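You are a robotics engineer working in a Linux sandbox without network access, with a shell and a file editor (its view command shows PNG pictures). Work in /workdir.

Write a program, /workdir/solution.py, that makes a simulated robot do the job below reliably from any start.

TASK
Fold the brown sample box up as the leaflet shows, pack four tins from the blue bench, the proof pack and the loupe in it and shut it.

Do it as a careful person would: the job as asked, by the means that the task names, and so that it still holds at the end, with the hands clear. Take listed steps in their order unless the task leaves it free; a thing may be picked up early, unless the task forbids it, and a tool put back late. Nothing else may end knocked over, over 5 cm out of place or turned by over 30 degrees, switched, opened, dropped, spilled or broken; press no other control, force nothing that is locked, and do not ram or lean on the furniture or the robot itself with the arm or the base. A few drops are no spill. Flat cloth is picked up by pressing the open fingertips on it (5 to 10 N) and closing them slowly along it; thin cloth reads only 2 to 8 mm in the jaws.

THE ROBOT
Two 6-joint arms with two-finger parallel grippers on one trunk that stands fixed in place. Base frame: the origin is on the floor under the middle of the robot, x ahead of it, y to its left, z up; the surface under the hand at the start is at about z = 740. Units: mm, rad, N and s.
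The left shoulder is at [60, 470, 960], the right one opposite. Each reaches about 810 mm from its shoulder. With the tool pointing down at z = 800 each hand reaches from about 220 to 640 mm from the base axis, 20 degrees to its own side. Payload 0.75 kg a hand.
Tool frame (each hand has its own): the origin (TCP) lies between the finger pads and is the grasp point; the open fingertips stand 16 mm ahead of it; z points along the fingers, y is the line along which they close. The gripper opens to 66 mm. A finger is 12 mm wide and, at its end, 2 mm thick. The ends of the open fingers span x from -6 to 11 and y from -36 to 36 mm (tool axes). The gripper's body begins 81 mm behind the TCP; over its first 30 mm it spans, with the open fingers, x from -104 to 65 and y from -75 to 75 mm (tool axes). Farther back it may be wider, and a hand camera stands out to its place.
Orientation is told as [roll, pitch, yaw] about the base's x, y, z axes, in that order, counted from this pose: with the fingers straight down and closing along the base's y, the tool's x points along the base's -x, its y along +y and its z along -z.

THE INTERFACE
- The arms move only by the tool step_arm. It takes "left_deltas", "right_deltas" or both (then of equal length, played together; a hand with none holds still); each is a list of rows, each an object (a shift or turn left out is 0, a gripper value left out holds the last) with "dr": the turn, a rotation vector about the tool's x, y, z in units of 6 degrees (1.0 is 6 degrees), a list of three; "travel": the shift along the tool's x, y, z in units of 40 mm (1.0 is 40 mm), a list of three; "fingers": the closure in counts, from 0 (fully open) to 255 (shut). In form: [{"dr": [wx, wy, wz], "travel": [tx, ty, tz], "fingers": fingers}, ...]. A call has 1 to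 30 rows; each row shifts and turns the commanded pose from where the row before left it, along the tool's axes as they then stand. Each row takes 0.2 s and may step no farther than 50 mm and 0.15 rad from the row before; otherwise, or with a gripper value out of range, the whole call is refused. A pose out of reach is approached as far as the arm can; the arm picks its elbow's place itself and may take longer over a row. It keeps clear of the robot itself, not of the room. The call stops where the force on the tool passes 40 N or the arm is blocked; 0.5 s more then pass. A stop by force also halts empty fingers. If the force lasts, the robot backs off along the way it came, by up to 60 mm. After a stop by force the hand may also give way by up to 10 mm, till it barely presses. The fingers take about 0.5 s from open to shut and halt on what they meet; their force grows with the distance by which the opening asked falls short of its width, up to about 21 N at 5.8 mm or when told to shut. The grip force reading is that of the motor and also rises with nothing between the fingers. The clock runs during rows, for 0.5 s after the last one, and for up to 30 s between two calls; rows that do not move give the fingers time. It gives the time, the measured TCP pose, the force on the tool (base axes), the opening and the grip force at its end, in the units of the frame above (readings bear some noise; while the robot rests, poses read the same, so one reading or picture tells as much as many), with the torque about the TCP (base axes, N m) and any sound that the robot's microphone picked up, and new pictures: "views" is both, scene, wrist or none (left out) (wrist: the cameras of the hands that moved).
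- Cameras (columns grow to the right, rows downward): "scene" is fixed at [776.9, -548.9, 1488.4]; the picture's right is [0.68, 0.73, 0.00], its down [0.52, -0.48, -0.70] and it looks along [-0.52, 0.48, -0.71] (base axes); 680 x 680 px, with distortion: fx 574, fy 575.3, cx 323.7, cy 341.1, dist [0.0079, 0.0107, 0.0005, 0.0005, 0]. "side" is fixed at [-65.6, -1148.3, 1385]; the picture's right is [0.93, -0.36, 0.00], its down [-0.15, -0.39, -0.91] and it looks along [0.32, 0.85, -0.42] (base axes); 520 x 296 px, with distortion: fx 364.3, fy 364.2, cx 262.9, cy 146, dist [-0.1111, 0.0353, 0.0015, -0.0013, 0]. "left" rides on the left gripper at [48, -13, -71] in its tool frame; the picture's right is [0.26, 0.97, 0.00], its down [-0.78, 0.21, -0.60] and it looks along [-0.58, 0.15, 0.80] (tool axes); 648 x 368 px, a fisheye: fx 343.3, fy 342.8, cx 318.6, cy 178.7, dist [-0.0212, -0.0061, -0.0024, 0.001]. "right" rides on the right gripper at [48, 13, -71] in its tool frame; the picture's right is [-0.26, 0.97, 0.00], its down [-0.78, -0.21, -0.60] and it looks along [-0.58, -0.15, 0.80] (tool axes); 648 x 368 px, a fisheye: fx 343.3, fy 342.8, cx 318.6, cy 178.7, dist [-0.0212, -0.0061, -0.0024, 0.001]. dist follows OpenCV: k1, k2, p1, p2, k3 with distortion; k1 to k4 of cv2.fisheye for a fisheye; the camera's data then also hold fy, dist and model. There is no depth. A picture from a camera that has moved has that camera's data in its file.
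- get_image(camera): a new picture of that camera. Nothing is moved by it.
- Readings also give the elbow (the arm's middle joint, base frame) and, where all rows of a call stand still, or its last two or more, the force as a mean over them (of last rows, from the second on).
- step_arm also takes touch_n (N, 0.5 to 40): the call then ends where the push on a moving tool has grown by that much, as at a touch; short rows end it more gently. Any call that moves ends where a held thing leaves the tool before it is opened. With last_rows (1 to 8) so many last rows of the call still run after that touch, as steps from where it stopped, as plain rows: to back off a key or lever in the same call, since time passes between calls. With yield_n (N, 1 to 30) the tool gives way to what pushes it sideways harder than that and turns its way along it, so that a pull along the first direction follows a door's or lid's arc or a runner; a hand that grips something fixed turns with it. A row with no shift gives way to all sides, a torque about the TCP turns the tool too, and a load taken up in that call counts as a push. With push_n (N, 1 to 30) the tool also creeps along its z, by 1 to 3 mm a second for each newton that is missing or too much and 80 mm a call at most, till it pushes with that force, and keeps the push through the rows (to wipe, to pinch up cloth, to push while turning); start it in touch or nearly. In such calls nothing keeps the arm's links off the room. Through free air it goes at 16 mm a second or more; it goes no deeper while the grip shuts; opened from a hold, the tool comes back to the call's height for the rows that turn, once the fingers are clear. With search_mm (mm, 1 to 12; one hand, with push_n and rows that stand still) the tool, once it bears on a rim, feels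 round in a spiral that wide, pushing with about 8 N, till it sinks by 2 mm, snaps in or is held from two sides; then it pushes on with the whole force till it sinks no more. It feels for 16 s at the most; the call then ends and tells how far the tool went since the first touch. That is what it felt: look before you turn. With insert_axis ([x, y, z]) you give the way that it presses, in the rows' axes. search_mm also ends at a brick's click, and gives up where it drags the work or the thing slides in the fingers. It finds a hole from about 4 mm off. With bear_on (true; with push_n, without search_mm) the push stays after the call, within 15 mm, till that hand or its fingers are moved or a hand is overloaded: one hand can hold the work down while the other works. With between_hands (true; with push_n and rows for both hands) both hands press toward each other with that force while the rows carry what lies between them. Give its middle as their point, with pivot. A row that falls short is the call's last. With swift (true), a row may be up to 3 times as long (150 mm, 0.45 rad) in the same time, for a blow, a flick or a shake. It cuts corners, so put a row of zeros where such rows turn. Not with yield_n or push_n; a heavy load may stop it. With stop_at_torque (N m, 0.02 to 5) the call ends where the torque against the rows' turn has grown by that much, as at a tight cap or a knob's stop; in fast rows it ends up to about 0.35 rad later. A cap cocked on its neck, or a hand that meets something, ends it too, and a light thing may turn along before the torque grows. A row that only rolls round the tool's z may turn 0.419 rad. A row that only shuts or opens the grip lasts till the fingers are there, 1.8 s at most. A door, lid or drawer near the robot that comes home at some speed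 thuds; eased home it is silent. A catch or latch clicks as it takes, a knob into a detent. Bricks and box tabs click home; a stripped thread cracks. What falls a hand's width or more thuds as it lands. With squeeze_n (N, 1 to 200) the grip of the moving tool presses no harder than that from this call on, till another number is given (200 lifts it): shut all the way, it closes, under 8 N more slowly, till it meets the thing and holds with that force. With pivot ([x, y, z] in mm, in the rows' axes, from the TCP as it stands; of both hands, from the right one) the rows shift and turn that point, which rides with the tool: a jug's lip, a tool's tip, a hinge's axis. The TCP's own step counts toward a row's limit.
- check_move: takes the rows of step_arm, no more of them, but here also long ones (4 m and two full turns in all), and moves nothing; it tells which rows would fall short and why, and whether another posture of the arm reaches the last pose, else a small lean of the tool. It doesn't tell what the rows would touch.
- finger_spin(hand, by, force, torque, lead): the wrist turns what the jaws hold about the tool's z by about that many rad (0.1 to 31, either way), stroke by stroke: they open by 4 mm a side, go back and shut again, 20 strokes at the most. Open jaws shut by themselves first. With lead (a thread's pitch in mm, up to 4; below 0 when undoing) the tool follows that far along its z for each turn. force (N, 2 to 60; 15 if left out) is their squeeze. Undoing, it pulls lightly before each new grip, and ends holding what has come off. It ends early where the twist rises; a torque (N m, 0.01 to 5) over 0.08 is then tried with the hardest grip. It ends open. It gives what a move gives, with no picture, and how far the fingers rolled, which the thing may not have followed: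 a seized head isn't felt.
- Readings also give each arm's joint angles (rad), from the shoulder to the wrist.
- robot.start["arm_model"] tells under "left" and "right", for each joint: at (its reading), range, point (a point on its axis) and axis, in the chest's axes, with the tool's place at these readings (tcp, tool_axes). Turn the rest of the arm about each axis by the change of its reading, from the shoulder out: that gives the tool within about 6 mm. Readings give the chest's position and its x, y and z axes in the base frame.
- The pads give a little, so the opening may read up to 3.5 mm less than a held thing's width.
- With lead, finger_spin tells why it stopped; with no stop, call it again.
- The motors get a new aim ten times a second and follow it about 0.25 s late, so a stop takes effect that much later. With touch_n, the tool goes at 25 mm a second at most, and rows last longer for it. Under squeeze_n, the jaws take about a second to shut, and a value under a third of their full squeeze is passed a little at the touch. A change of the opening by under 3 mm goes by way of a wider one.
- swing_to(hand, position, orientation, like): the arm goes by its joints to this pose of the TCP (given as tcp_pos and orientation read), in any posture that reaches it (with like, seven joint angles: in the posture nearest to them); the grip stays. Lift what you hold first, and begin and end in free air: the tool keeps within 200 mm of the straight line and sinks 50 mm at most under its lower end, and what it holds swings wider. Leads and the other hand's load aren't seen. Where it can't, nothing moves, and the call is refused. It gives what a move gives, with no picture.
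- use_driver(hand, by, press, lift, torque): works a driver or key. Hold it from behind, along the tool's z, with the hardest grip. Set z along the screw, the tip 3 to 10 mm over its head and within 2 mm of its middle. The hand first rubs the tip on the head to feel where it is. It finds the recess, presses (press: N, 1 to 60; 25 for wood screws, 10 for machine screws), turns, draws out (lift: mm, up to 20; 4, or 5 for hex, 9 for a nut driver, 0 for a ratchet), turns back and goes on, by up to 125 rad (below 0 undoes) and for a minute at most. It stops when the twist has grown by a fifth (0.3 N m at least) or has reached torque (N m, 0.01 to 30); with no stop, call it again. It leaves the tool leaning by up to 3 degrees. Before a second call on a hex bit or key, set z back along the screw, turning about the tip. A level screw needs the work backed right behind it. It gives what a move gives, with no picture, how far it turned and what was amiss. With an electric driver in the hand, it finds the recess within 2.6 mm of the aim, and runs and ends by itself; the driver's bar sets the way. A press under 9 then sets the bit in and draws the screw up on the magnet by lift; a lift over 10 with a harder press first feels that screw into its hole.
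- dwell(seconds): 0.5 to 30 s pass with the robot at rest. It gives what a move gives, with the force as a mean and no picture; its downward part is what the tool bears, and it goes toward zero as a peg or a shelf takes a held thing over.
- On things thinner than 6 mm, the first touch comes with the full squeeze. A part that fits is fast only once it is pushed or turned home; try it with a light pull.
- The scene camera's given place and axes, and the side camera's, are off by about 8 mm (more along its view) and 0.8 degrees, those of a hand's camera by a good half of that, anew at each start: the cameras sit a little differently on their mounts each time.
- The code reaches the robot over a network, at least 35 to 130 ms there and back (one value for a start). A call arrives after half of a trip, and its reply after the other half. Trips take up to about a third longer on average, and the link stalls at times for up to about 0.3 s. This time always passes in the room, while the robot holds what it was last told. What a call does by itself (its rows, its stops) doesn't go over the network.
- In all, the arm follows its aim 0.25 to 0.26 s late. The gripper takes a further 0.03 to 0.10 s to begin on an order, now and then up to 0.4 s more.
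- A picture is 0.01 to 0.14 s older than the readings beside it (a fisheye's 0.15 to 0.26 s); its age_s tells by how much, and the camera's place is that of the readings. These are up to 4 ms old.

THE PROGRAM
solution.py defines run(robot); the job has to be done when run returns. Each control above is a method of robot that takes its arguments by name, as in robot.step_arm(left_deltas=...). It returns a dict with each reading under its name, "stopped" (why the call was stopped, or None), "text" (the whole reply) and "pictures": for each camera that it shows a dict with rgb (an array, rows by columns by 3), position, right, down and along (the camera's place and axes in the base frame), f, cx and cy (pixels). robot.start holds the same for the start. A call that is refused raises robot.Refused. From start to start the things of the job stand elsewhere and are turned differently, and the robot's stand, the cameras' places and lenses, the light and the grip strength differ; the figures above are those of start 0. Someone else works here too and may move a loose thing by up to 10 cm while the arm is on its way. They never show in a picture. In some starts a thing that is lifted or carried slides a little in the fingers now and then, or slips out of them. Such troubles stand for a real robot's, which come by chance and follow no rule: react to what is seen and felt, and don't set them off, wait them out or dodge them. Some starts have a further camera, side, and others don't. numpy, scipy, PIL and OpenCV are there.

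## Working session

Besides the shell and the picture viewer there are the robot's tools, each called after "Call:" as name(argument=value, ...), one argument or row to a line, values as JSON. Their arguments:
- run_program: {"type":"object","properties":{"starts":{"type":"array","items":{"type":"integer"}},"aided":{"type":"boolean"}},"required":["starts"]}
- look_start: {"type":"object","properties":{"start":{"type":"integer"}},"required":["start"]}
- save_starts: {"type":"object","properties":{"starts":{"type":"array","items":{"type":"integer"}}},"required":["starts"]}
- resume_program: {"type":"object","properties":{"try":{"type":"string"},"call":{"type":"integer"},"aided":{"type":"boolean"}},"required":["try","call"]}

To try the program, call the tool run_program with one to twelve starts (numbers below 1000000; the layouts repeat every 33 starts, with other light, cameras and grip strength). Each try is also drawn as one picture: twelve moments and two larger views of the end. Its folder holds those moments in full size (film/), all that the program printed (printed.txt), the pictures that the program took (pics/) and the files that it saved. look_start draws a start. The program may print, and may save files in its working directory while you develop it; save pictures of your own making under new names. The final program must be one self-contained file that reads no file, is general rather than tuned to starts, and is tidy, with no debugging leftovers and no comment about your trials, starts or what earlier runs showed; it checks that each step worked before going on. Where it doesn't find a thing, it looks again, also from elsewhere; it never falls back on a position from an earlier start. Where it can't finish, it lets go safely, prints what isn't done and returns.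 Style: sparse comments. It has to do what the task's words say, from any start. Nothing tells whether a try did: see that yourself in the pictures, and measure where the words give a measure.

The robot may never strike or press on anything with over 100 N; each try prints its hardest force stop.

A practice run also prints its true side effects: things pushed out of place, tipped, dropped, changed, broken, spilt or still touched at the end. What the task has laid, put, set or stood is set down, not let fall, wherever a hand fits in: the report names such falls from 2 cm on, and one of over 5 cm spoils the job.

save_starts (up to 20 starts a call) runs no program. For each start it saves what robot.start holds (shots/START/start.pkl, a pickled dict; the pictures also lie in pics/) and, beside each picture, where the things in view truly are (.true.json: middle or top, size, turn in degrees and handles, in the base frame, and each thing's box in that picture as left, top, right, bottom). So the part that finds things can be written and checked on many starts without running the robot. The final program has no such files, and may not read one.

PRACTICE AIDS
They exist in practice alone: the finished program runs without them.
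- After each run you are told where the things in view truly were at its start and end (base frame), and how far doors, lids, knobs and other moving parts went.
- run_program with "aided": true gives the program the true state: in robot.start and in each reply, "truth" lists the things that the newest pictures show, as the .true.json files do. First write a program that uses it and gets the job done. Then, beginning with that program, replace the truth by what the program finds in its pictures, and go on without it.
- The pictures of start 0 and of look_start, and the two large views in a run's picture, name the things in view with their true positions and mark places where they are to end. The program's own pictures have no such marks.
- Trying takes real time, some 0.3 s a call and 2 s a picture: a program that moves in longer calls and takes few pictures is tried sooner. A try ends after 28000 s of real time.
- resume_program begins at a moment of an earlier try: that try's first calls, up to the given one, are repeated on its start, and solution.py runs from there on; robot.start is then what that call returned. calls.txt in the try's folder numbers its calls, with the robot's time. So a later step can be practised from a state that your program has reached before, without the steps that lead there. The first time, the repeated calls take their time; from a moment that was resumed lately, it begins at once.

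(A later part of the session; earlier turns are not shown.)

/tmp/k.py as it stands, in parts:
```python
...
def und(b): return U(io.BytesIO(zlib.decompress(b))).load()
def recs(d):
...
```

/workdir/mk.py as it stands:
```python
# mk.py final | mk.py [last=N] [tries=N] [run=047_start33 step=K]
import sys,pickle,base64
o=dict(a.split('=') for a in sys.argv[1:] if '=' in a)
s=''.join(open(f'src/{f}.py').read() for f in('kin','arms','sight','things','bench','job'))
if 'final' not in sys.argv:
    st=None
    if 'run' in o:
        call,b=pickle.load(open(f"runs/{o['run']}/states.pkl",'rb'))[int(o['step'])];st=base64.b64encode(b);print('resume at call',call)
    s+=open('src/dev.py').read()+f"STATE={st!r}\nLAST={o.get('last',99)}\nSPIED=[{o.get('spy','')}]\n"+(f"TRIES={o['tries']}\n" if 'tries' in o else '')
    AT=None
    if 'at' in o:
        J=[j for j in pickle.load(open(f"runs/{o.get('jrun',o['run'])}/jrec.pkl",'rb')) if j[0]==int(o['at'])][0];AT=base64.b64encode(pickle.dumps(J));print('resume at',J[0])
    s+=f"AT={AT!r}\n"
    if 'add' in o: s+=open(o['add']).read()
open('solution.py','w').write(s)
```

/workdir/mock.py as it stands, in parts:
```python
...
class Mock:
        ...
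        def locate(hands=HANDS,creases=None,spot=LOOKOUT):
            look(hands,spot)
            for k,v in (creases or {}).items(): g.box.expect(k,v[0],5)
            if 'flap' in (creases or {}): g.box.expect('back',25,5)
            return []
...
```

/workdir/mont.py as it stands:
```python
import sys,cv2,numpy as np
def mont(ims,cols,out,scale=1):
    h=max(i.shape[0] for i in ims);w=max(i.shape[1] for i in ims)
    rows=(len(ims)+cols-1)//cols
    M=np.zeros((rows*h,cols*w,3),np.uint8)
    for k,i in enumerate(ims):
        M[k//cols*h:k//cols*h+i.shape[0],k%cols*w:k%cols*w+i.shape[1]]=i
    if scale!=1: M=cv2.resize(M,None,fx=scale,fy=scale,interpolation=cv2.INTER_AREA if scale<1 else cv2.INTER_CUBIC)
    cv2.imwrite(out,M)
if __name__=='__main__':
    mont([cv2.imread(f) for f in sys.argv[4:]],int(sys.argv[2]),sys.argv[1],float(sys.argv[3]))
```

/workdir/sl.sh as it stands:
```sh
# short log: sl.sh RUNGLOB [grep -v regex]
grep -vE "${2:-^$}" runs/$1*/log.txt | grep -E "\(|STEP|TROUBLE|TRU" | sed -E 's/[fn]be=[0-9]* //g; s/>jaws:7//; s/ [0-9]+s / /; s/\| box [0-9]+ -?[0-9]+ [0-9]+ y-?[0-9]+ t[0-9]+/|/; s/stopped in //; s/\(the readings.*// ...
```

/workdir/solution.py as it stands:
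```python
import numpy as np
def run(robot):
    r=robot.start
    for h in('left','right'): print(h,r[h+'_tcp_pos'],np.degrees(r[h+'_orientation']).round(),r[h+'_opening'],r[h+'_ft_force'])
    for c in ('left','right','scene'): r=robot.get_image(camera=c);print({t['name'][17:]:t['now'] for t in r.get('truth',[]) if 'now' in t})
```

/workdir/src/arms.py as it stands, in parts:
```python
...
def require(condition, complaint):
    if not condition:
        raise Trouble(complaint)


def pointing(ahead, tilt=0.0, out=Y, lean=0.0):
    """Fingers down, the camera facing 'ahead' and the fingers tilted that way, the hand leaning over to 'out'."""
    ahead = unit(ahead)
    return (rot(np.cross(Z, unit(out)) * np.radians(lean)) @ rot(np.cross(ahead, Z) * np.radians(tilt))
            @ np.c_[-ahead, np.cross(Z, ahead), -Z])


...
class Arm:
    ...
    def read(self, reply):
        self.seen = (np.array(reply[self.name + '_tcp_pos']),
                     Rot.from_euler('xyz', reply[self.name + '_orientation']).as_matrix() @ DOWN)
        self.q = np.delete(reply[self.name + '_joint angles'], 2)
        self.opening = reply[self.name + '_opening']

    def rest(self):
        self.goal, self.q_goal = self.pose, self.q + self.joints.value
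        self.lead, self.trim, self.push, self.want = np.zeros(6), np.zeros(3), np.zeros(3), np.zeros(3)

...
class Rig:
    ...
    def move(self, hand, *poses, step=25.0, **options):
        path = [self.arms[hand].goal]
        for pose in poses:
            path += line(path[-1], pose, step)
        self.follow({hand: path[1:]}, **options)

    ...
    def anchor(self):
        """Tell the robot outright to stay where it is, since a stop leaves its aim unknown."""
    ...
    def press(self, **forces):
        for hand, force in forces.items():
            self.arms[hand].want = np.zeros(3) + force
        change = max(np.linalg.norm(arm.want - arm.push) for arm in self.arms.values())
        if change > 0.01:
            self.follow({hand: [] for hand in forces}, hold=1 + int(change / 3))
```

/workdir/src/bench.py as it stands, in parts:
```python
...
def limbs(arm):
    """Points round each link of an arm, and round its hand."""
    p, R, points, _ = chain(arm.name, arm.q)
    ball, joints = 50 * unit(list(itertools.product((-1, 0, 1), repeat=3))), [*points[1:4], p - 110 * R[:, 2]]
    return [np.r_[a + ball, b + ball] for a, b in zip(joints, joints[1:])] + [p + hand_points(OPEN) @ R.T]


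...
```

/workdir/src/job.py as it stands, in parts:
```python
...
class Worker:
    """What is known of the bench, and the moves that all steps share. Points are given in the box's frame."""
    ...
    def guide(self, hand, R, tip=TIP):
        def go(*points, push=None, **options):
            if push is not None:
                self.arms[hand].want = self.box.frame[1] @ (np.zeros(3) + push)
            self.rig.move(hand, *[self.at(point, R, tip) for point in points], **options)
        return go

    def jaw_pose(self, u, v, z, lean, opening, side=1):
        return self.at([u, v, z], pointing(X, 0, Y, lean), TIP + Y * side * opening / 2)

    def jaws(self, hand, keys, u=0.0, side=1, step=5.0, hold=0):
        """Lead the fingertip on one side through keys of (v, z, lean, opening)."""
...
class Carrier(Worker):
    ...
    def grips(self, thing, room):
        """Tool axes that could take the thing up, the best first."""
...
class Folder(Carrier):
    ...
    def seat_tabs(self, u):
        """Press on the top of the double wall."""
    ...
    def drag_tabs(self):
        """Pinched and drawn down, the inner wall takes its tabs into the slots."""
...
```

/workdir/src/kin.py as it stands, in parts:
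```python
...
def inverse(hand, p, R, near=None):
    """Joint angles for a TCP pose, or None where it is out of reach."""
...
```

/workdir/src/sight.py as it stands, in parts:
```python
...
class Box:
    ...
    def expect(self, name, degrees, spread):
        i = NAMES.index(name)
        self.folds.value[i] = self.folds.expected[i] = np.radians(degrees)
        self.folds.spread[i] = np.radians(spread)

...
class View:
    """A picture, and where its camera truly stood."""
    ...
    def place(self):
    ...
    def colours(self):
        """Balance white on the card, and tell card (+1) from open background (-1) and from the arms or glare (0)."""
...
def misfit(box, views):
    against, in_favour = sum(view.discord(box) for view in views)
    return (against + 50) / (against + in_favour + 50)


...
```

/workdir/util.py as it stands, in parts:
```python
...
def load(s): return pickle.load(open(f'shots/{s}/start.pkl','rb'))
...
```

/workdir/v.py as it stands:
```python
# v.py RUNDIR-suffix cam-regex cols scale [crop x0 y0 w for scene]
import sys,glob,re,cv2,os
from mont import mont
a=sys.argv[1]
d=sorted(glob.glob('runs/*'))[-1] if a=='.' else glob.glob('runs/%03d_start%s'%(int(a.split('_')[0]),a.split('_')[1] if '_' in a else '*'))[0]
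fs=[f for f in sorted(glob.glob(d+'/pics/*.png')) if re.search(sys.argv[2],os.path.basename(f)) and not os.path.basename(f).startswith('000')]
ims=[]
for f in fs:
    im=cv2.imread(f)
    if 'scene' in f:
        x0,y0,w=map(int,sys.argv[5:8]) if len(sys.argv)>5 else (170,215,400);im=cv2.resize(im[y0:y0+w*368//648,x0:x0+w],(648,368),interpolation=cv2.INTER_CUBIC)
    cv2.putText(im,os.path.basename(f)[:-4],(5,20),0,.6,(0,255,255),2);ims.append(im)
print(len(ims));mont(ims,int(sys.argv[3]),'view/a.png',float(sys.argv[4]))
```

View /workdir/view/a.png

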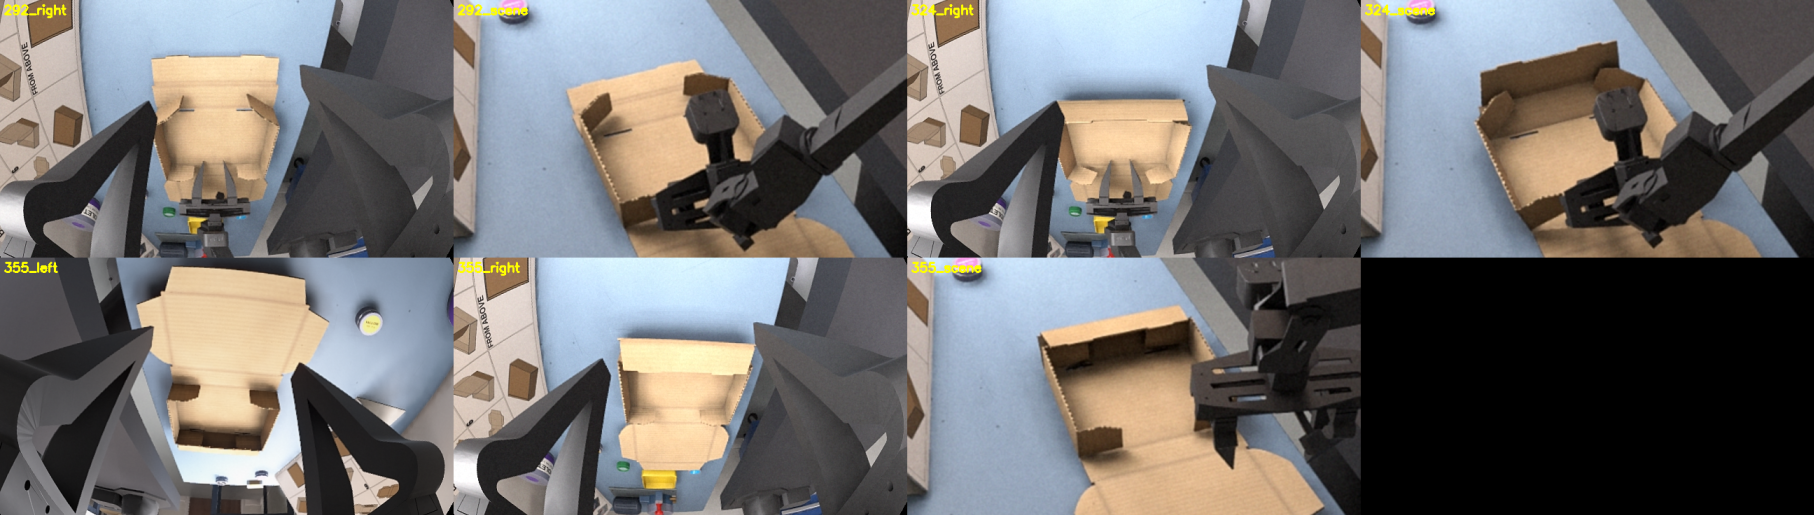

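Call:
resume_program(
  try="087_start3322",
  call=293,
  aided=true,
)

```text
start 3322: the program ran to its end; ended at 640 s after 3 calls; force stops 0; side effects: ink box is still touched; ink box inner is still touched; picture: runs/091_start3322/film.png
truly, at the start (base frame, mm): brown sample box middle [356.0, -171.0, 741.0], turned -8.0 degrees; tin middle [472.0, -370.0, 749.0], turned -177.0 degrees; brown sample box inside top [356.0, -170.0, 743.0], turned -8.0 degrees; tin middle [537.0, 209.0, 749.0], turned 0.0 degrees; tin middle [368.0, 218.0, 749.0], turned -88.0 degrees; tin middle [344.0, -429.0, 749.0], turned -59.0 degrees; proof pack middle [461.0, -458.0, 749.0], turned 10.0 degrees; loupe middle [372.0, 307.0, 749.0], turned -156.0 degrees; brown sample box right front ear middle [458.0, -294.0, 741.0], turned to -0.0 degrees (shut 90.0, open 0.0); brown sample box lid middle [386.0, 30.0, 741.0], turned to 0.0 degrees (shut 90.0, open 0.0); brown sample box left lid wing middle [278.0, 49.0, 741.0], turned to 0.0 degrees (shut 90.0, open 0.0); brown sample box lid flap middle [400.0, 123.0, 741.0], turned to 0.0 degrees (shut 90.0, open 0.0); leaflet middle [664.0, -208.0, 873.0], turned -105.0 degrees; brown sample box inner wall middle [333.0, -325.0, 741.0], turned to 0.0 degrees (shut 90.0, open 0.0); brown sample box wall top middle [337.0, -300.0, 741.0], turned to -0.0 degrees (shut 90.0, open 0.0); brown sample box front wall middle [341.0, -274.0, 741.0], turned to -0.0 degrees (shut 90.0, open 0.0)
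truly, at the end (base frame, mm): brown sample box middle [368.0, -2.0, 741.0], turned -1.0 degrees; tin middle [571.0, 204.0, 749.0], turned 0.0 degrees; brown sample box inside top [368.0, 0.0, 743.0], turned -1.0 degrees; tin middle [296.0, 349.0, 749.0], turned -88.0 degrees; tin middle [472.0, -370.0, 749.0], turned -177.0 degrees; tin middle [344.0, -429.0, 749.0], turned -59.0 degrees; proof pack middle [461.0, -458.0, 749.0], turned 10.0 degrees; loupe middle [514.0, 324.0, 749.0], turned -156.0 degrees; brown sample box wall top middle [367.0, -83.0, 788.0], turned to 67.0 degrees (shut 90.0, open 0.0); brown sample box inner wall middle [368.0, -60.0, 798.0], turned to 5.2 degrees (shut 90.0, open 0.0); brown sample box back wall middle [369.0, 102.0, 741.0], turned to 0.3 degrees (shut 90.0, open 0.0); brown sample box front wall middle [367.0, -85.0, 764.0], turned to 86.3 degrees (shut 90.0, open 0.0); brown sample box right back ear middle [445.0, 76.0, 769.0], turned to 87.1 degrees (shut 90.0, open 0.0); brown sample box left back ear middle [294.0, 79.0, 768.0], turned to 85.7 degrees (shut 90.0, open 0.0); brown sample box right front ear middle [442.0, -74.0, 769.0], turned to 105.1 degrees (shut 90.0, open 0.0); brown sample box left front ear middle [294.0, -73.0, 769.0], turned to 102.3 degrees (shut 90.0, open 0.0)
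truly, parts that move: brown sample box right front ear turns from 90 (shut) to 0 (open) degrees: -0 at the start, -14.2 to 108.4 on the way, 105.1 at the end; brown sample box lid turns from 90 (shut) to 0 (open) degrees: 0 at the start, -0.3 to 0 on the way, -0.3 at the end; brown sample box left lid wing turns from 90 (shut) to 0 (open) degrees: 0 at the start, 0 to 1.4 on the way, 1.1 at the end; brown sample box lid flap turns from 90 (shut) to 0 (open) degrees: 0 at the start, 0 to 0 on the way, 0 at the end; brown sample box inner wall turns from 90 (shut) to 0 (open) degrees: 0 at the start, 0 to 10.8 on the way, 5.2 at the end; brown sample box wall top turns from 90 (shut) to 0 (open) degrees: -0 at the start, -0 to 82.7 on the way, 67 at the end; brown sample box front wall turns from 90 (shut) to 0 (open) degrees: -0 at the start, -0 to 86.3 on the way, 86.3 at the end; brown sample box left front ear turns from 90 (shut) to 0 (open) degrees: -0 at the start, -27.9 to 108.7 on the way, 102.3 at the end
left [361.2, 61.8, 756.5] [  3. -47. -97.] 38.0 [0.0, 0.2, 23.0]
right [373.9, -99.6, 810.4] [17.  1. -3.] 65.6 [-7.8, -7.6, 6.8]
{'wall top': 67.0, 'inner wall': 5.2, 'back wall': 0.3, 'front wall': 86.3, 'right back ear': 87.1, 'left back ear': 85.7, 'right front ear': 105.0, 'left front ear': 102.2}
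{'wall top': 67.0, 'inner wall': 5.2, 'back wall': 0.3, 'front wall': 86.3, 'right back ear': 87.1, 'left back ear': 85.7, 'right front ear': 105.0, 'left front ear': 102.3}
{'wall top': 67.0, 'inner wall': 5.2, 'back wall': 0.3, 'front wall': 86.3, 'right back ear': 87.1, 'left back ear': 85.7, 'right front ear': 105.1, 'left front ear': 102.3}
```

```bash
cd /workdir && t() { awk -v a=$2 -v b=$3 '{d=$2-p;p=$2; if($1>=a && $1<=b) printf "%s:%s%.1f ",$1,($4=="step_arm"?"":$4),d}' runs/$1/calls.txt; echo; }; t 087_start3322 287 312; grep -n "STEP 9" runs/088*/log.txt; t 088_start3322 275 296; t 087_start3331 267 288;  t 088_start3331 262 285; t 087_start3321 237 256;  t 088_start3321 234 250
```

```text
287:dwell5.6 288:1.6 289:2.2 290:3.7 291:4.3 292:1.4 293:4.8 294:1.1 295:6.1 296:1.4 297:1.2 298:swing_to0.8 299:swing_to0.8 300:0.8 301:1.8 302:1.4 303:1.2 304:1.7 305:1.6 306:1.1 307:1.0 308:3.0 309:1.5 310:swing_to0.7 311:swing_to0.8 312:1.5 
runs/088_start3321/log.txt:270:STEP 9 roll the inner wall over call 237
runs/088_start3322/log.txt:310:STEP 9 roll the inner wall over call 277
runs/088_start3331/log.txt:301:STEP 9 roll the inner wall over call 266
275:2.1 276:2.2 277:3.8 278:4.0 279:1.4 280:4.9 281:1.2 282:6.3 283:1.4 284:1.2 285:1.2 286:0.8 287:1.6 288:1.6 289:1.0 290:3.2 291:2.4 292:1.2 293:1.2 294:1.6 295:3.0 296:1.2 
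267:dwell5.6 268:1.6 269:2.2 270:4.0 271:4.4 272:1.4 273:4.8 274:1.2 275:4.4 276:1.0 277:swing_to0.8 278:swing_to0.8 279:0.7 280:1.6 281:3.2 282:3.4 283:0.9 284:3.6 285:2.0 286:swing_to0.8 287:swing_to0.8 288:1.2 
262:2.8 263:dwell5.6 264:1.6 265:2.2 266:4.0 267:5.8 268:1.4 269:4.8 270:1.2 271:5.8 272:1.4 273:1.2 274:1.8 275:1.9 276:1.4 277:1.2 278:0.8 279:1.6 280:1.6 281:1.0 282:3.2 283:2.4 284:1.2 285:1.2 
237:dwell5.5 238:1.6 239:2.2 240:4.0 241:5.3 242:1.8 243:0.7 244:5.7 245:1.9 246:3.2 247:1.4 248:1.2 249:1.0 250:3.4 251:3.6 252:1.0 253:3.5 254:2.2 255:swing_to0.8 256:swing_to0.8 
234:dwell5.5 235:1.6 236:2.2 237:3.8 238:4.6 239:1.4 240:4.9 241:1.2 242:5.8 243:1.6 244:1.4 245:1.2 246:0.8 247:1.6 248:1.5 249:1.0 250:3.2 
```

Call:
resume_program(
  try="087_start3322",
  call=303,
  aided=true,
)

```text
start 3322: the program ran to its end; ended at 657 s after 3 calls; force stops 0; side effects: ink box is still touched; ink box front is still touched; ink box inner is still touched; picture: runs/092_start3322/film.png
truly, at the start (base frame, mm): brown sample box middle [356.0, -171.0, 741.0], turned -8.0 degrees; tin middle [472.0, -370.0, 749.0], turned -177.0 degrees; brown sample box inside top [356.0, -170.0, 743.0], turned -8.0 degrees; tin middle [537.0, 209.0, 749.0], turned 0.0 degrees; tin middle [368.0, 218.0, 749.0], turned -88.0 degrees; tin middle [344.0, -429.0, 749.0], turned -59.0 degrees; proof pack middle [461.0, -458.0, 749.0], turned 10.0 degrees; loupe middle [372.0, 307.0, 749.0], turned -156.0 degrees; brown sample box right front ear middle [458.0, -294.0, 741.0], turned to -0.0 degrees (shut 90.0, open 0.0); brown sample box lid middle [386.0, 30.0, 741.0], turned to 0.0 degrees (shut 90.0, open 0.0); brown sample box left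 lid wing middle [278.0, 49.0, 741.0], turned to 0.0 degrees (shut 90.0, open 0.0); brown sample box lid flap middle [400.0, 123.0, 741.0], turned to 0.0 degrees (shut 90.0, open 0.0); leaflet middle [664.0, -208.0, 873.0], turned -105.0 degrees; brown sample box inner wall middle [333.0, -325.0, 741.0], turned to 0.0 degrees (shut 90.0, open 0.0); brown sample box wall top middle [337.0, -300.0, 741.0], turned to -0.0 degrees (shut 90.0, open 0.0); brown sample box front wall middle [341.0, -274.0, 741.0], turned to -0.0 degrees (shut 90.0, open 0.0)
truly, at the end (base frame, mm): brown sample box middle [370.0, -8.0, 742.0], turned -1.0 degrees; tin middle [571.0, 204.0, 749.0], turned 0.0 degrees; brown sample box inside top [370.0, -6.0, 743.0], turned -1.0 degrees; tin middle [296.0, 349.0, 749.0], turned -88.0 degrees; tin middle [472.0, -370.0, 749.0], turned -177.0 degrees; tin middle [344.0, -429.0, 749.0], turned -59.0 degrees; proof pack middle [461.0, -458.0, 749.0], turned 10.0 degrees; loupe middle [514.0, 324.0, 749.0], turned -156.0 degrees; brown sample box front wall middle [369.0, -89.0, 764.0], turned to 89.4 degrees (shut 90.0, open 0.0); brown sample box inner wall middle [369.0, -78.0, 772.0], turned to 123.3 degrees (shut 90.0, open 0.0); brown sample box wall top middle [369.0, -88.0, 790.0], turned to 35.4 degrees (shut 90.0, open 0.0); brown sample box back wall middle [371.0, 97.0, 742.0], turned to 0.2 degrees (shut 90.0, open 0.0); brown sample box left front ear middle [301.0, -85.0, 764.0], turned to 89.6 degrees (shut 90.0, open 0.0); brown sample box right front ear middle [437.0, -87.0, 764.0], turned to 89.6 degrees (shut 90.0, open 0.0); brown sample box left back ear middle [299.0, 73.0, 764.0], turned to 85.7 degrees (shut 90.0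, open 0.0); brown sample box right back ear middle [442.0, 71.0, 764.0], turned to 87.1 degrees (shut 90.0, open 0.0)
truly, parts that move: brown sample box right front ear turns from 90 (shut) to 0 (open) degrees: -0 at the start, -0 to 104.9 on the way, 89.6 at the end; brown sample box lid turns from 90 (shut) to 0 (open) degrees: 0 at the start, 0 to 0 on the way, 0 at the end; brown sample box left lid wing turns from 90 (shut) to 0 (open) degrees: 0 at the start, 0 to 0 on the way, 0 at the end; brown sample box lid flap turns from 90 (shut) to 0 (open) degrees: 0 at the start, 0 to 0 on the way, 0 at the end; brown sample box inner wall turns from 90 (shut) to 0 (open) degrees: 0 at the start, 0 to 123.3 on the way, 123.3 at the end; brown sample box wall top turns from 90 (shut) to 0 (open) degrees: -0 at the start, -0 to 94.7 on the way, 35.4 at the end; brown sample box front wall turns from 90 (shut) to 0 (open) degrees: -0 at the start, -0 to 89.4 on the way, 89.4 at the end; brown sample box back wall turns from 90 (shut) to 0 (open) degrees: 0.3 at the start, 0.1 to 0.3 on the way, 0.2 at the end
left [359.4, 60.3, 756.6] [  3. -47. -98.] 37.8 [-0.1, 0.6, 12.5]
right [367.5, -82.1, 762.1] [ 1.  2. -2.] 20.8 [10.6, 13.6, -9.4]
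{'front wall': 89.3, 'inner wall': 123.1, 'wall top': 35.5, 'back wall': 0.2, 'left front ear': 89.6, 'right front ear': 89.6, 'left back ear': 85.7, 'right back ear': 87.1}
{'front wall': 89.4, 'inner wall': 123.2, 'wall top': 35.5, 'back wall': 0.2, 'left front ear': 89.6, 'right front ear': 89.6, 'left back ear': 85.7, 'right back ear': 87.1}
{'front wall': 89.4, 'inner wall': 123.3, 'wall top': 35.4, 'back wall': 0.2, 'left front ear': 89.6, 'right front ear': 89.6, 'left back ear': 85.7, 'right back ear': 87.1}
```

Call:
resume_program(
  try="087_start3331",
  call=275,
  aided=true,
)

```text
start 3331: the program ran to its end; ended at 610 s after 3 calls; force stops 1, the hardest at 40 N; side effects: ink box is still touched; ink box front is still touched; ink box inner is still touched; picture: runs/093_start3331/film.png
truly, at the start (base frame, mm): brown sample box middle [371.0, -102.0, 741.0], turned 38.0 degrees; tin middle [414.0, -388.0, 749.0], turned 10.0 degrees; brown sample box inside top [370.0, -100.0, 743.0], turned 38.0 degrees; tin middle [586.0, -280.0, 749.0], turned -64.0 degrees; tin middle [460.0, 196.0, 749.0], turned 97.0 degrees; tin middle [295.0, 361.0, 749.0], turned -24.0 degrees; proof pack middle [327.0, -384.0, 749.0], turned -44.0 degrees; loupe middle [549.0, 306.0, 749.0], turned 30.0 degrees; brown sample box right back ear middle [402.0, 53.0, 741.0], turned to 0.0 degrees (shut 90.0, open 0.0); brown sample box right lid wing middle [332.0, 128.0, 741.0], turned to 0.0 degrees (shut 90.0, open 0.0); brown sample box back wall middle [307.0, -19.0, 741.0], turned to -0.0 degrees (shut 90.0, open 0.0); brown sample box lid middle [247.0, 60.0, 741.0], turned to -0.0 degrees (shut 90.0, open 0.0); brown sample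 box left front ear middle [341.0, -259.0, 741.0], turned to -0.0 degrees (shut 90.0, open 0.0); brown sample box front wall middle [434.0, -184.0, 741.0], turned to -0.0 degrees (shut 90.0, open 0.0); brown sample box left side middle [276.0, -174.0, 741.0], turned to 0.0 degrees (shut 90.0, open 0.0); brown sample box wall top middle [450.0, -205.0, 741.0], turned to -0.0 degrees (shut 90.0, open 0.0)
truly, at the end (base frame, mm): brown sample box middle [360.0, -16.0, 742.0], turned -2.0 degrees; tin middle [468.0, 335.0, 749.0], turned 97.0 degrees; brown sample box inside top [360.0, -14.0, 743.0], turned -2.0 degrees; tin middle [586.0, -280.0, 749.0], turned -64.0 degrees; tin middle [295.0, 361.0, 749.0], turned -24.0 degrees; proof pack middle [327.0, -384.0, 749.0], turned -44.0 degrees; loupe middle [549.0, 306.0, 749.0], turned 30.0 degrees; tin middle [414.0, -388.0, 749.0], turned 10.0 degrees; brown sample box inner wall middle [358.0, -73.0, 775.0], turned to 27.7 degrees (shut 90.0, open 0.0); brown sample box wall top middle [357.0, -96.0, 786.0], turned to 95.8 degrees (shut 90.0, open 0.0); brown sample box front wall middle [357.0, -98.0, 764.0], turned to 87.3 degrees (shut 90.0, open 0.0); brown sample box back wall middle [364.0, 89.0, 743.0], turned to 2.7 degrees (shut 90.0, open 0.0); brown sample box right back ear middle [434.0, 61.0, 764.0], turned to 86.6 degrees (shut 90.0, open 0.0); brown sample box left front ear middle [289.0, -91.0, 764.0], turned to 89.5 degrees (shut 90.0, open 0.0); brown sample box right front ear middle [425.0, -97.0, 764.0], turned to 89.5 degrees (shut 90.0, open 0.0); brown sample box left back ear middle [292.0, 67.0, 764.0], turned to 85.5 degrees (shut 90.0, open 0.0)
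truly, parts that move: brown sample box right back ear turns from 90 (shut) to 0 (open) degrees: 0 at the start, -14.4 to 152.9 on the way, 86.6 at the end; brown sample box right lid wing turns from 90 (shut) to 0 (open) degrees: 0 at the start, -1.2 to 6 on the way, 1.2 at the end; brown sample box back wall turns from 90 (shut) to 0 (open) degrees: -0 at the start, -0.1 to 16.9 on the way, 2.7 at the end; brown sample box lid turns from 90 (shut) to 0 (open) degrees: -0 at the start, -1.6 to -0 on the way, -1.3 at the end; brown sample box left front ear turns from 90 (shut) to 0 (open) degrees: -0 at the start, -27.9 to 111.4 on the way, 89.5 at the end; brown sample box front wall turns from 90 (shut) to 0 (open) degrees: -0 at the start, -0 to 92.5 on the way, 87.3 at the end; brown sample box left side turns from 90 (shut) to 0 (open) degrees: 0 at the start, -0.7 to 146.3 on the way, 68.5 at the end; brown sample box wall top turns from 90 (shut) to 0 (open) degrees: -0 at the start, -0 to 95.9 on the way, 95.8 at the end
left [365.5, 58.4, 759.6] [  1. -47. -92.] 38.0 [1.3, -1.2, -0.1]
right [359.5, -81.1, 770.9] [-0. -1.  0.] 43.9 [5.2, 7.5, 4.2]
{'inner wall': 27.7, 'wall top': 95.9, 'front wall': 87.3, 'back wall': 2.7, 'right back ear': 86.6, 'left front ear': 89.5, 'right front ear': 89.5, 'left back ear': 85.5}
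{'inner wall': 27.7, 'wall top': 95.9, 'front wall': 87.3, 'back wall': 2.7, 'right back ear': 86.6, 'left front ear': 89.5, 'right front ear': 89.5, 'left back ear': 85.5}
{'inner wall': 27.7, 'wall top': 95.8, 'front wall': 87.3, 'back wall': 2.7, 'right back ear': 86.6, 'left front ear': 89.5, 'right front ear': 89.5, 'left back ear': 85.5}
```

```bash
cd /workdir && ls runs/092*/pics runs/093*/pics | grep png | tr '\n' ' '; python3 mont.py view/a.png 2 1 $(ls runs/092*/pics/*left.png | tail -1) $(ls runs/092*/pics/*right.png | tail -1) $(ls runs/093*/pics/*left.png | tail -1) $(ls runs/093*/pics/*right.png | tail -1)
```

```text
348_left.png 349_right.png 350_scene.png 321_left.png 322_right.png 323_scene.png 
```

View /workdir/view/a.png

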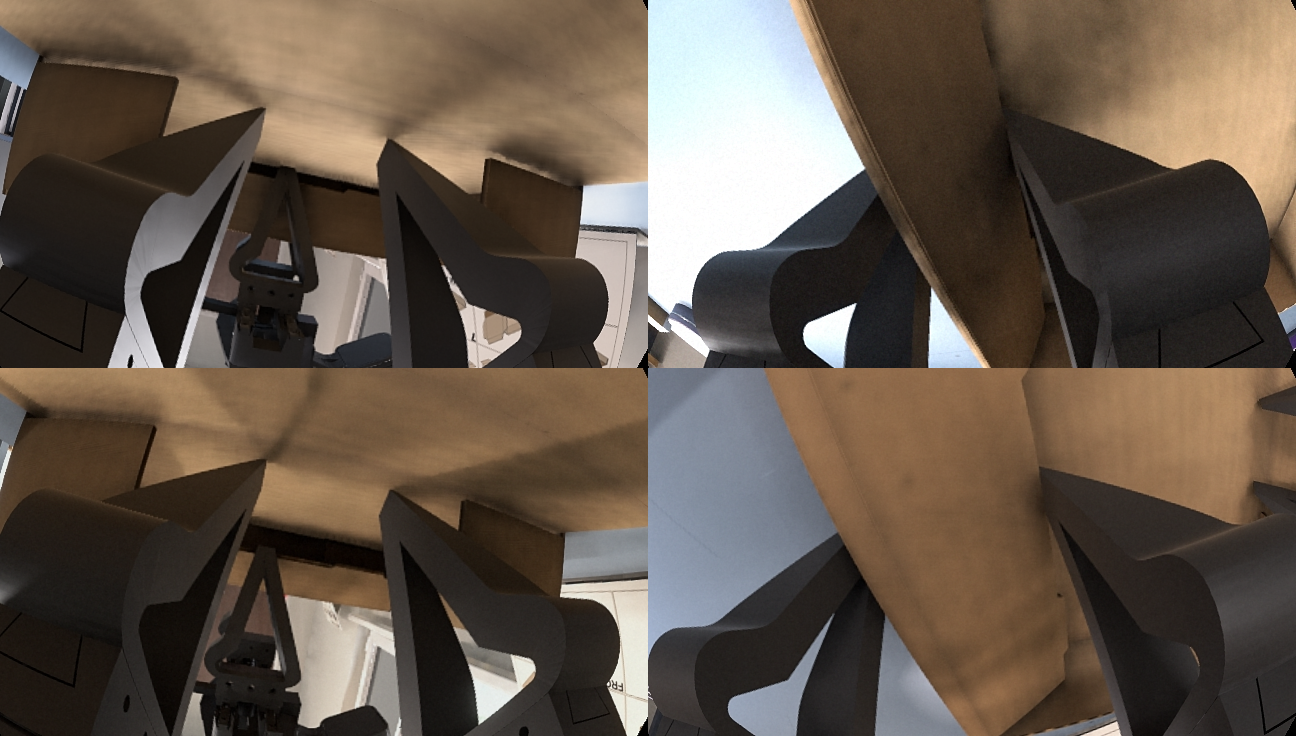

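```bash
cd /workdir && cat >> exp/rec.py <<'EOF'
def foreign(d,n,V,reply,arms):
    "views of picture number n of a final run d, with the calibration of dev views V"
    out=[]
    for v in V:
        c=v.hand[0] if v.hand else 'scene';j=json.load(open(f'{d}/pics/{n:03d}_{c}.json'))
        pic=dict(v.picture,**{k:j[k] for k in('position','right','down','along')},rgb=np.array(Image.open(f'{d}/pics/{n:03d}_{c}.png').convert('RGB')))
        if v.hand:
            a=arms[c];Rc=Rot.from_matrix(np.c_[j['right'],j['down'],j['along']]).as_matrix();T=Rc@v.given[1].T;s=v.hand[2]
            new=(np.array(j['position'])+T@(s[0]-v.given[0]),T@s[1]);a.q=a.q+inverse(c,*new,near=a.q)-inverse(c,*s,near=a.q);a.seen=new
        out.append(View(v.camera,pic,arms.get(c)))
    return out
def armsof(d,reply):
    S=pickle.load(open(d+'/states.pkl','rb'));A=und(S[max(S)][1])[2]['arms']
    for a in A.values(): a.read(reply)
    return A
EOF
cat exp/rec.py - > /tmp/k.py <<'EOF'
def fit(box0,V,A,cr,mask,pre={}):
    for v in V:
        v.in_the_way=[h for a in A.values() for h in limbs(a)] if mask and not v.hand else []
        v.slack.value[:]=0;v.place();v.colours()
    w=Worker.__new__(Worker);w.box=copy.deepcopy(box0);w.packed=[];w.look=lambda *a:V
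    for n,a in pre.items(): w.box.expect(n,*a)
    w.locate(['right'],cr);b=w.box
    return '%s f%.0f t%.0f s%.0f/%.0f m%.3f'%((b.place.value*[1,1,57.3]).round(1),b['front'],b['top'],b['near side'],b['far side'],misfit(b,V))
for s,n in((3321,275),(3322,324),(3331,305)):
    d=f'runs/088_start{s}';prev=None
    for call,a,box,V,reply in recs(d):
        if len(a)>1 and a[1] and 'top' in a[1]:
            A=armsof(d,reply)
            for name,W in(('088',V),('087',foreign(f'runs/087_start{s}',n,V,reply,A))):
                print(s,name,fit(prev,W,A,a[1],0),'|',fit(prev,W,A,a[1],1),'|',fit(prev,W,A,a[1],1,{'near side':(68,3),'far side':(67,3)}))
            break
        prev=box
EOF
python3 /tmp/k.py
```

```text
3321 088 [366.5  -9.8  -1.3] f34 t48 s85/84 m0.126 | [366.3  -9.6  -1.3] f34 t49 s85/85 m0.105 | [365.5  -9.6  -1.5] f34 t49 s68/67 m0.010
3321 087 [366.7  -4.5  -2.6] f26 t56 s85/85 m0.147 | [366.7  -4.3  -2.5] f25 t64 s85/85 m0.129 | [365.7  -4.   -2.8] f25 t56 s68/68 m0.014
3322 088 [365.3  -7.7   0.8] f35 t51 s71/83 m0.009 | [365.4  -7.9   0.8] f36 t52 s71/82 m0.008 | [365.4  -7.2   0.8] f35 t51 s70/66 m0.004
3322 087 [368.9  -6.7  -1.1] f32 t49 s70/84 m0.011 | [368.9  -6.7  -1.1] f32 t49 s70/84 m0.012 | [369.   -6.7  -1.1] f32 t48 s69/67 m0.004
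3331 088 [364.8  -6.   -2.4] f33 t54 s70/68 m0.077 | [365.3  -6.7  -2.3] f34 t49 s69/68 m0.008 | [365.4  -6.4  -2.3] f34 t49 s69/67 m0.008
3331 087 [361.3  -4.8  -1.4] f31 t50 s70/68 m0.070 | [361.3  -4.9  -1.4] f31 t50 s70/68 m0.008 | [361.4  -4.6  -1.4] f31 t49 s70/67 m0.008
```

```bash
cd /workdir
python3 v.py 87_3316 "^(431_left|444_left|454_left|468_left|478_left|496_left|504_left|514_left|526_left|528_left|529_left|529_scene)" 3 0.85 60 100 560
```

```text
12
```

View /workdir/view/a.png

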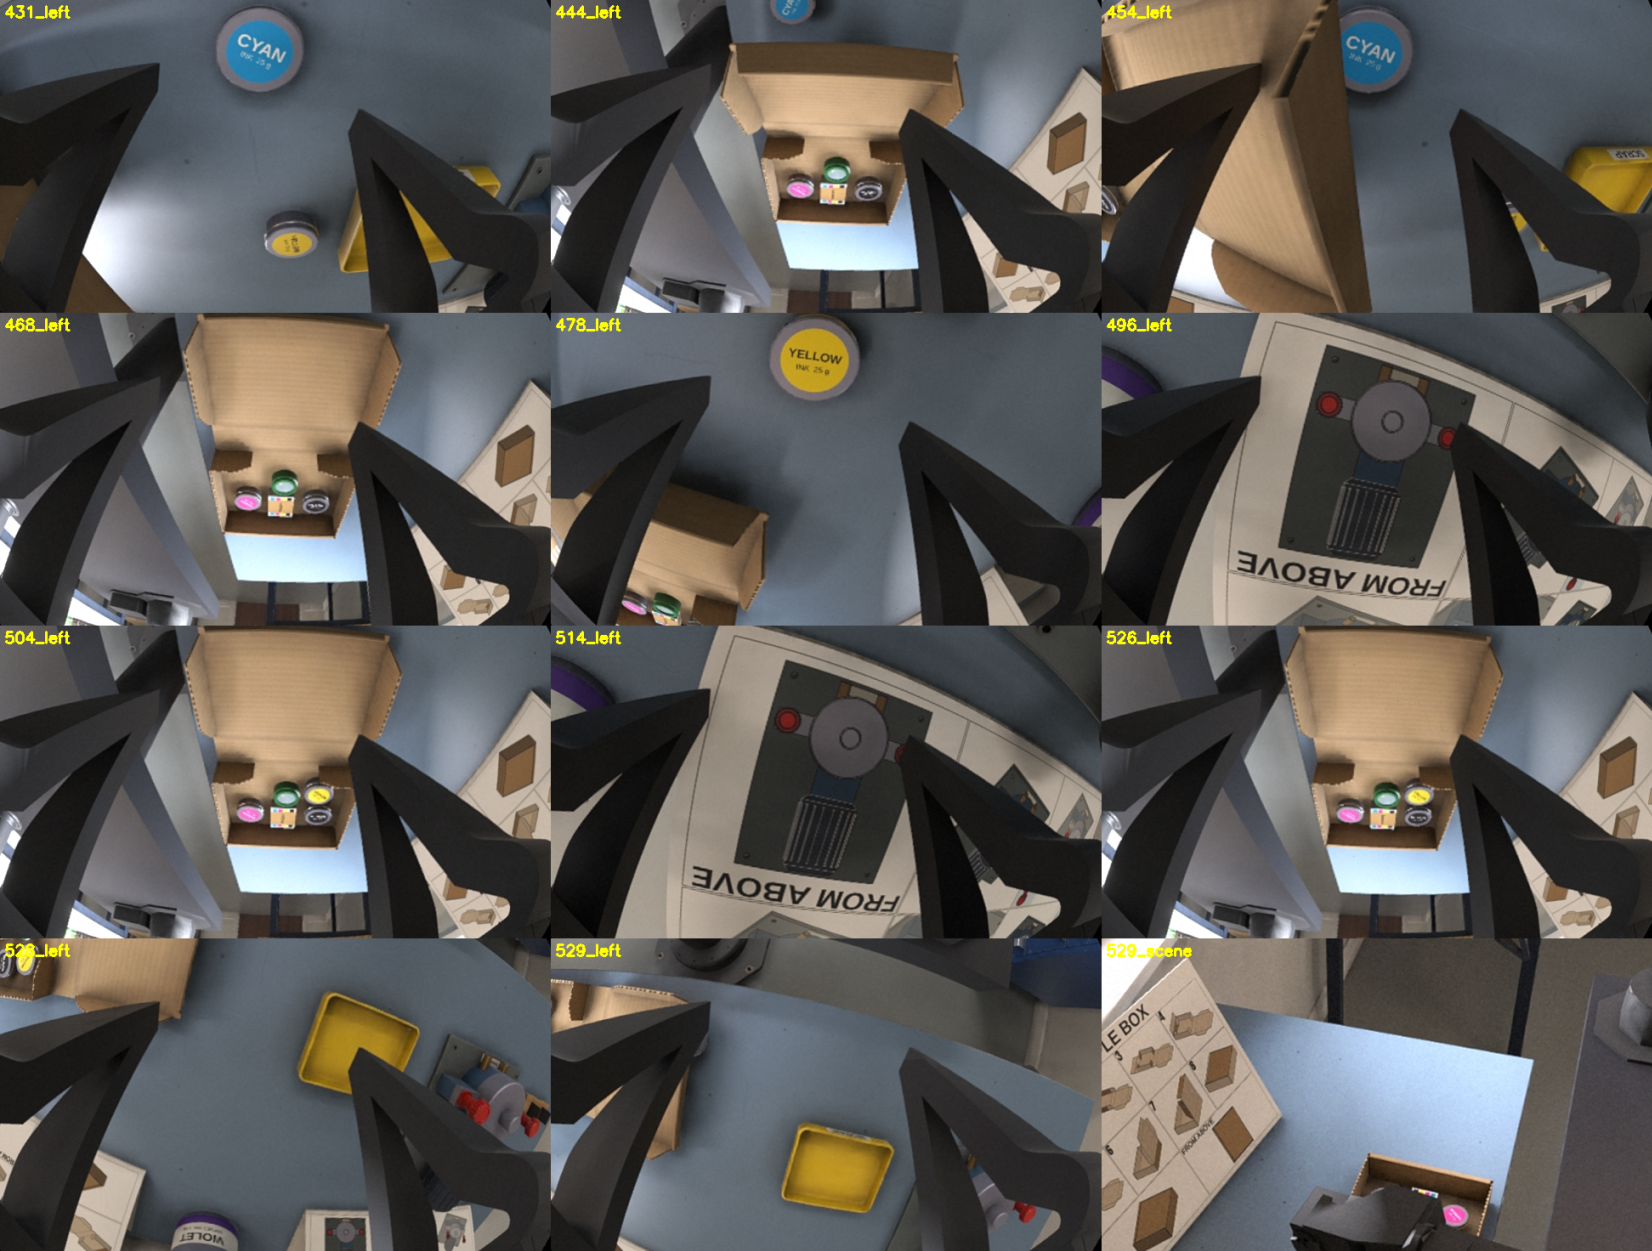

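```bash
cd /workdir
cat > exp/wedge.py <<'EOF'

def wedge(self):
    self.box.lay([368.9,-6.7,-1.1/57.3]);self.box.expect('front',90,2)
    for a in self.arms.values(): a.rest()
    self.arms['right'].asked=0
    self.rig.anchor()
    arm=self.arms['right'];self.arms['left'].want=-10*Z;self.rig.clicks=0
    arm.goal=self.jaw_pose(0,-72,9,0,11)
    go=self.guide('right',pointing(X))
    for k in range(3):
        w=arm.opening
        self.jaws('right',[(-55,9,0,30),(-55,26,0,30)],step=4)
        go([0,-76,26],opening=0,hold=5,squeeze_n=10)
        go([0,-EAR,9],step=2.5,push=-8*Z,hold=2)
        go(hold=3,squeeze_n=200,push=-2*Z)
        if arm.opening<11:break
    require(arm.opening<11,'no')
    self.rig.move('right', opening=16, hold=2)
    self.rig.press(right=0)
    self.drag_tabs();self.seat_tabs(0)
Folder.lock_front=wedge
EOF
python3 mk.py run=088_start3322 step=9 last=10 tries=1 spy=9 add=exp/wedge.py
```

```text
resume at call 277
```

Call:
resume_program(
  try="087_start3322",
  call=303,
  aided=true,
)

```text
start 3322: the program ran to its end; ended at 683 s after 14 calls; force stops 0; side effects: ink box is still touched; ink box front is still touched; ink box inner is still touched; picture: runs/094_start3322/film.png
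truly, at the start (base frame, mm): brown sample box middle [356.0, -171.0, 741.0], turned -8.0 degrees; tin middle [472.0, -370.0, 749.0], turned -177.0 degrees; brown sample box inside top [356.0, -170.0, 743.0], turned -8.0 degrees; tin middle [537.0, 209.0, 749.0], turned 0.0 degrees; tin middle [368.0, 218.0, 749.0], turned -88.0 degrees; tin middle [344.0, -429.0, 749.0], turned -59.0 degrees; proof pack middle [461.0, -458.0, 749.0], turned 10.0 degrees; loupe middle [372.0, 307.0, 749.0], turned -156.0 degrees; brown sample box right front ear middle [458.0, -294.0, 741.0], turned to -0.0 degrees (shut 90.0, open 0.0); brown sample box lid middle [386.0, 30.0, 741.0], turned to 0.0 degrees (shut 90.0, open 0.0); brown sample box left lid wing middle [278.0, 49.0, 741.0], turned to 0.0 degrees (shut 90.0, open 0.0); brown sample box lid flap middle [400.0, 123.0, 741.0], turned to 0.0 degrees (shut 90.0, open 0.0); leaflet middle [664.0, -208.0, 873.0], turned -105.0 degrees; brown sample box inner wall middle [333.0, -325.0, 741.0], turned to 0.0 degrees (shut 90.0, open 0.0); brown sample box wall top middle [337.0, -300.0, 741.0], turned to -0.0 degrees (shut 90.0, open 0.0); brown sample box front wall middle [341.0, -274.0, 741.0], turned to -0.0 degrees (shut 90.0, open 0.0)
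truly, at the end (base frame, mm): brown sample box middle [359.0, -10.0, 741.0], turned -4.0 degrees; tin middle [571.0, 204.0, 749.0], turned 0.0 degrees; brown sample box inside top [359.0, -8.0, 743.0], turned -4.0 degrees; tin middle [296.0, 349.0, 749.0], turned -88.0 degrees; tin middle [472.0, -370.0, 749.0], turned -177.0 degrees; tin middle [344.0, -429.0, 749.0], turned -59.0 degrees; proof pack middle [461.0, -458.0, 749.0], turned 10.0 degrees; loupe middle [514.0, 324.0, 749.0], turned -156.0 degrees; brown sample box front wall middle [354.0, -91.0, 764.0], turned to 89.4 degrees (shut 90.0, open 0.0); brown sample box inner wall middle [355.0, -80.0, 771.0], turned to 122.9 degrees (shut 90.0, open 0.0); brown sample box wall top middle [354.0, -89.0, 789.0], turned to 36.5 degrees (shut 90.0, open 0.0); brown sample box back wall middle [366.0, 94.0, 741.0], turned to 0.1 degrees (shut 90.0, open 0.0); brown sample box right front ear middle [422.0, -92.0, 764.0], turned to 89.6 degrees (shut 90.0, open 0.0); brown sample box right back ear middle [435.0, 65.0, 764.0], turned to 87.1 degrees (shut 90.0, open 0.0); brown sample box left back ear middle [293.0, 75.0, 764.0], turned to 85.7 degrees (shut 90.0, open 0.0); brown sample box right side middle [456.0, -16.0, 764.0], turned to 89.1 degrees (shut 90.0, open 0.0)
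truly, parts that move: brown sample box right front ear turns from 90 (shut) to 0 (open) degrees: -0 at the start, -0 to 89.6 on the way, 89.6 at the end; brown sample box lid turns from 90 (shut) to 0 (open) degrees: 0 at the start, 0 to 0 on the way, 0 at the end; brown sample box left lid wing turns from 90 (shut) to 0 (open) degrees: 0 at the start, 0 to 0 on the way, 0 at the end; brown sample box lid flap turns from 90 (shut) to 0 (open) degrees: 0 at the start, 0 to 0 on the way, 0 at the end; brown sample box inner wall turns from 90 (shut) to 0 (open) degrees: 0 at the start, 0 to 123.9 on the way, 122.9 at the end; brown sample box wall top turns from 90 (shut) to 0 (open) degrees: -0 at the start, -0 to 49.4 on the way, 36.5 at the end; brown sample box front wall turns from 90 (shut) to 0 (open) degrees: -0 at the start, -0 to 89.4 on the way, 89.4 at the end; brown sample box back wall turns from 90 (shut) to 0 (open) degrees: 0.2 at the start, 0.1 to 6.1 on the way, 0.1 at the end
Attempt 1 to roll the inner wall over failed: no
FAILED 9 roll the inner wall over
```

```bash
cd /workdir && sh sl.sh 094 | sed -E 's/[fn]fe=[0-9]* //g'
```

```text
STEP 9 roll the inner wall over call 277
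278  L(1,58,7) e(0.1,-0.3,0.1) F(-1,1,0) w37.8 R(-2,-78,3) e(-0.1,-0.2,0.1) F(8,13,-9) w20.6
280 jaws:7 L(1,58,7) e(0.8,-0.9,1.7) F(1,-1,15) w37.8 R(0,-70,26) e(-4.0,2.8,-5.3) F(3,4,-12) w31.7 | back=5 front=85 inner=96 ns=90 top=48
281  R(-0,-76,26) e(-7.5,5.9,-5.0) F(7,16,-13) w29.1 | back=6 front=86 inner=105 ns=90 top=44
282  R(0,-78,9) e(-9.4,3.4,-6.6) F(-2,3,8) w24.0 | front=88 inner=107 ns=90 top=49
283  R(0,-78,9) e(-9.3,2.8,-6.6) F(-2,0,5) w21.9 | front=89 inner=116 ns=90 top=42
284 jaws:7 R(0,-70,26) e(-5.2,-0.6,-11.2) F(3,6,-14) w32.5 | back=4 front=84 fs=90 inner=95 top=45
285  R(-0,-76,26) e(-7.0,4.6,-8.2) F(7,13,-13) w32.9 | back=4 front=84 fs=90 inner=97 top=43
286  R(0,-78,9) e(-9.2,2.3,-6.3) F(1,5,11) w28.2 | front=86 fs=90 inner=106 top=42
287  R(0,-78,9) e(-8.8,-0.2,-6.4) F(-3,0,6) w20.8 | front=89 fs=89 inner=123 top=36
288 jaws:7 R(0,-70,26) e(-3.3,-1.5,-9.7) F(7,10,-13) w32.0 | back=4 front=84 fs=89 inner=98 top=43
289  R(-0,-76,26) e(-5.9,3.4,-7.9) F(12,19,-11) w32.6 | back=4 front=84 fs=89 inner=99 top=42
290  R(0,-78,9) e(-8.9,0.6,-6.4) F(-1,3,12) w27.7 | front=87 fs=89 inner=107 top=42
291  R(0,-78,9) e(-8.8,-2.1,-6.3) F(-6,-6,5) w20.9 | front=89 fs=89 inner=123 top=37
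  TROUBLE no
```

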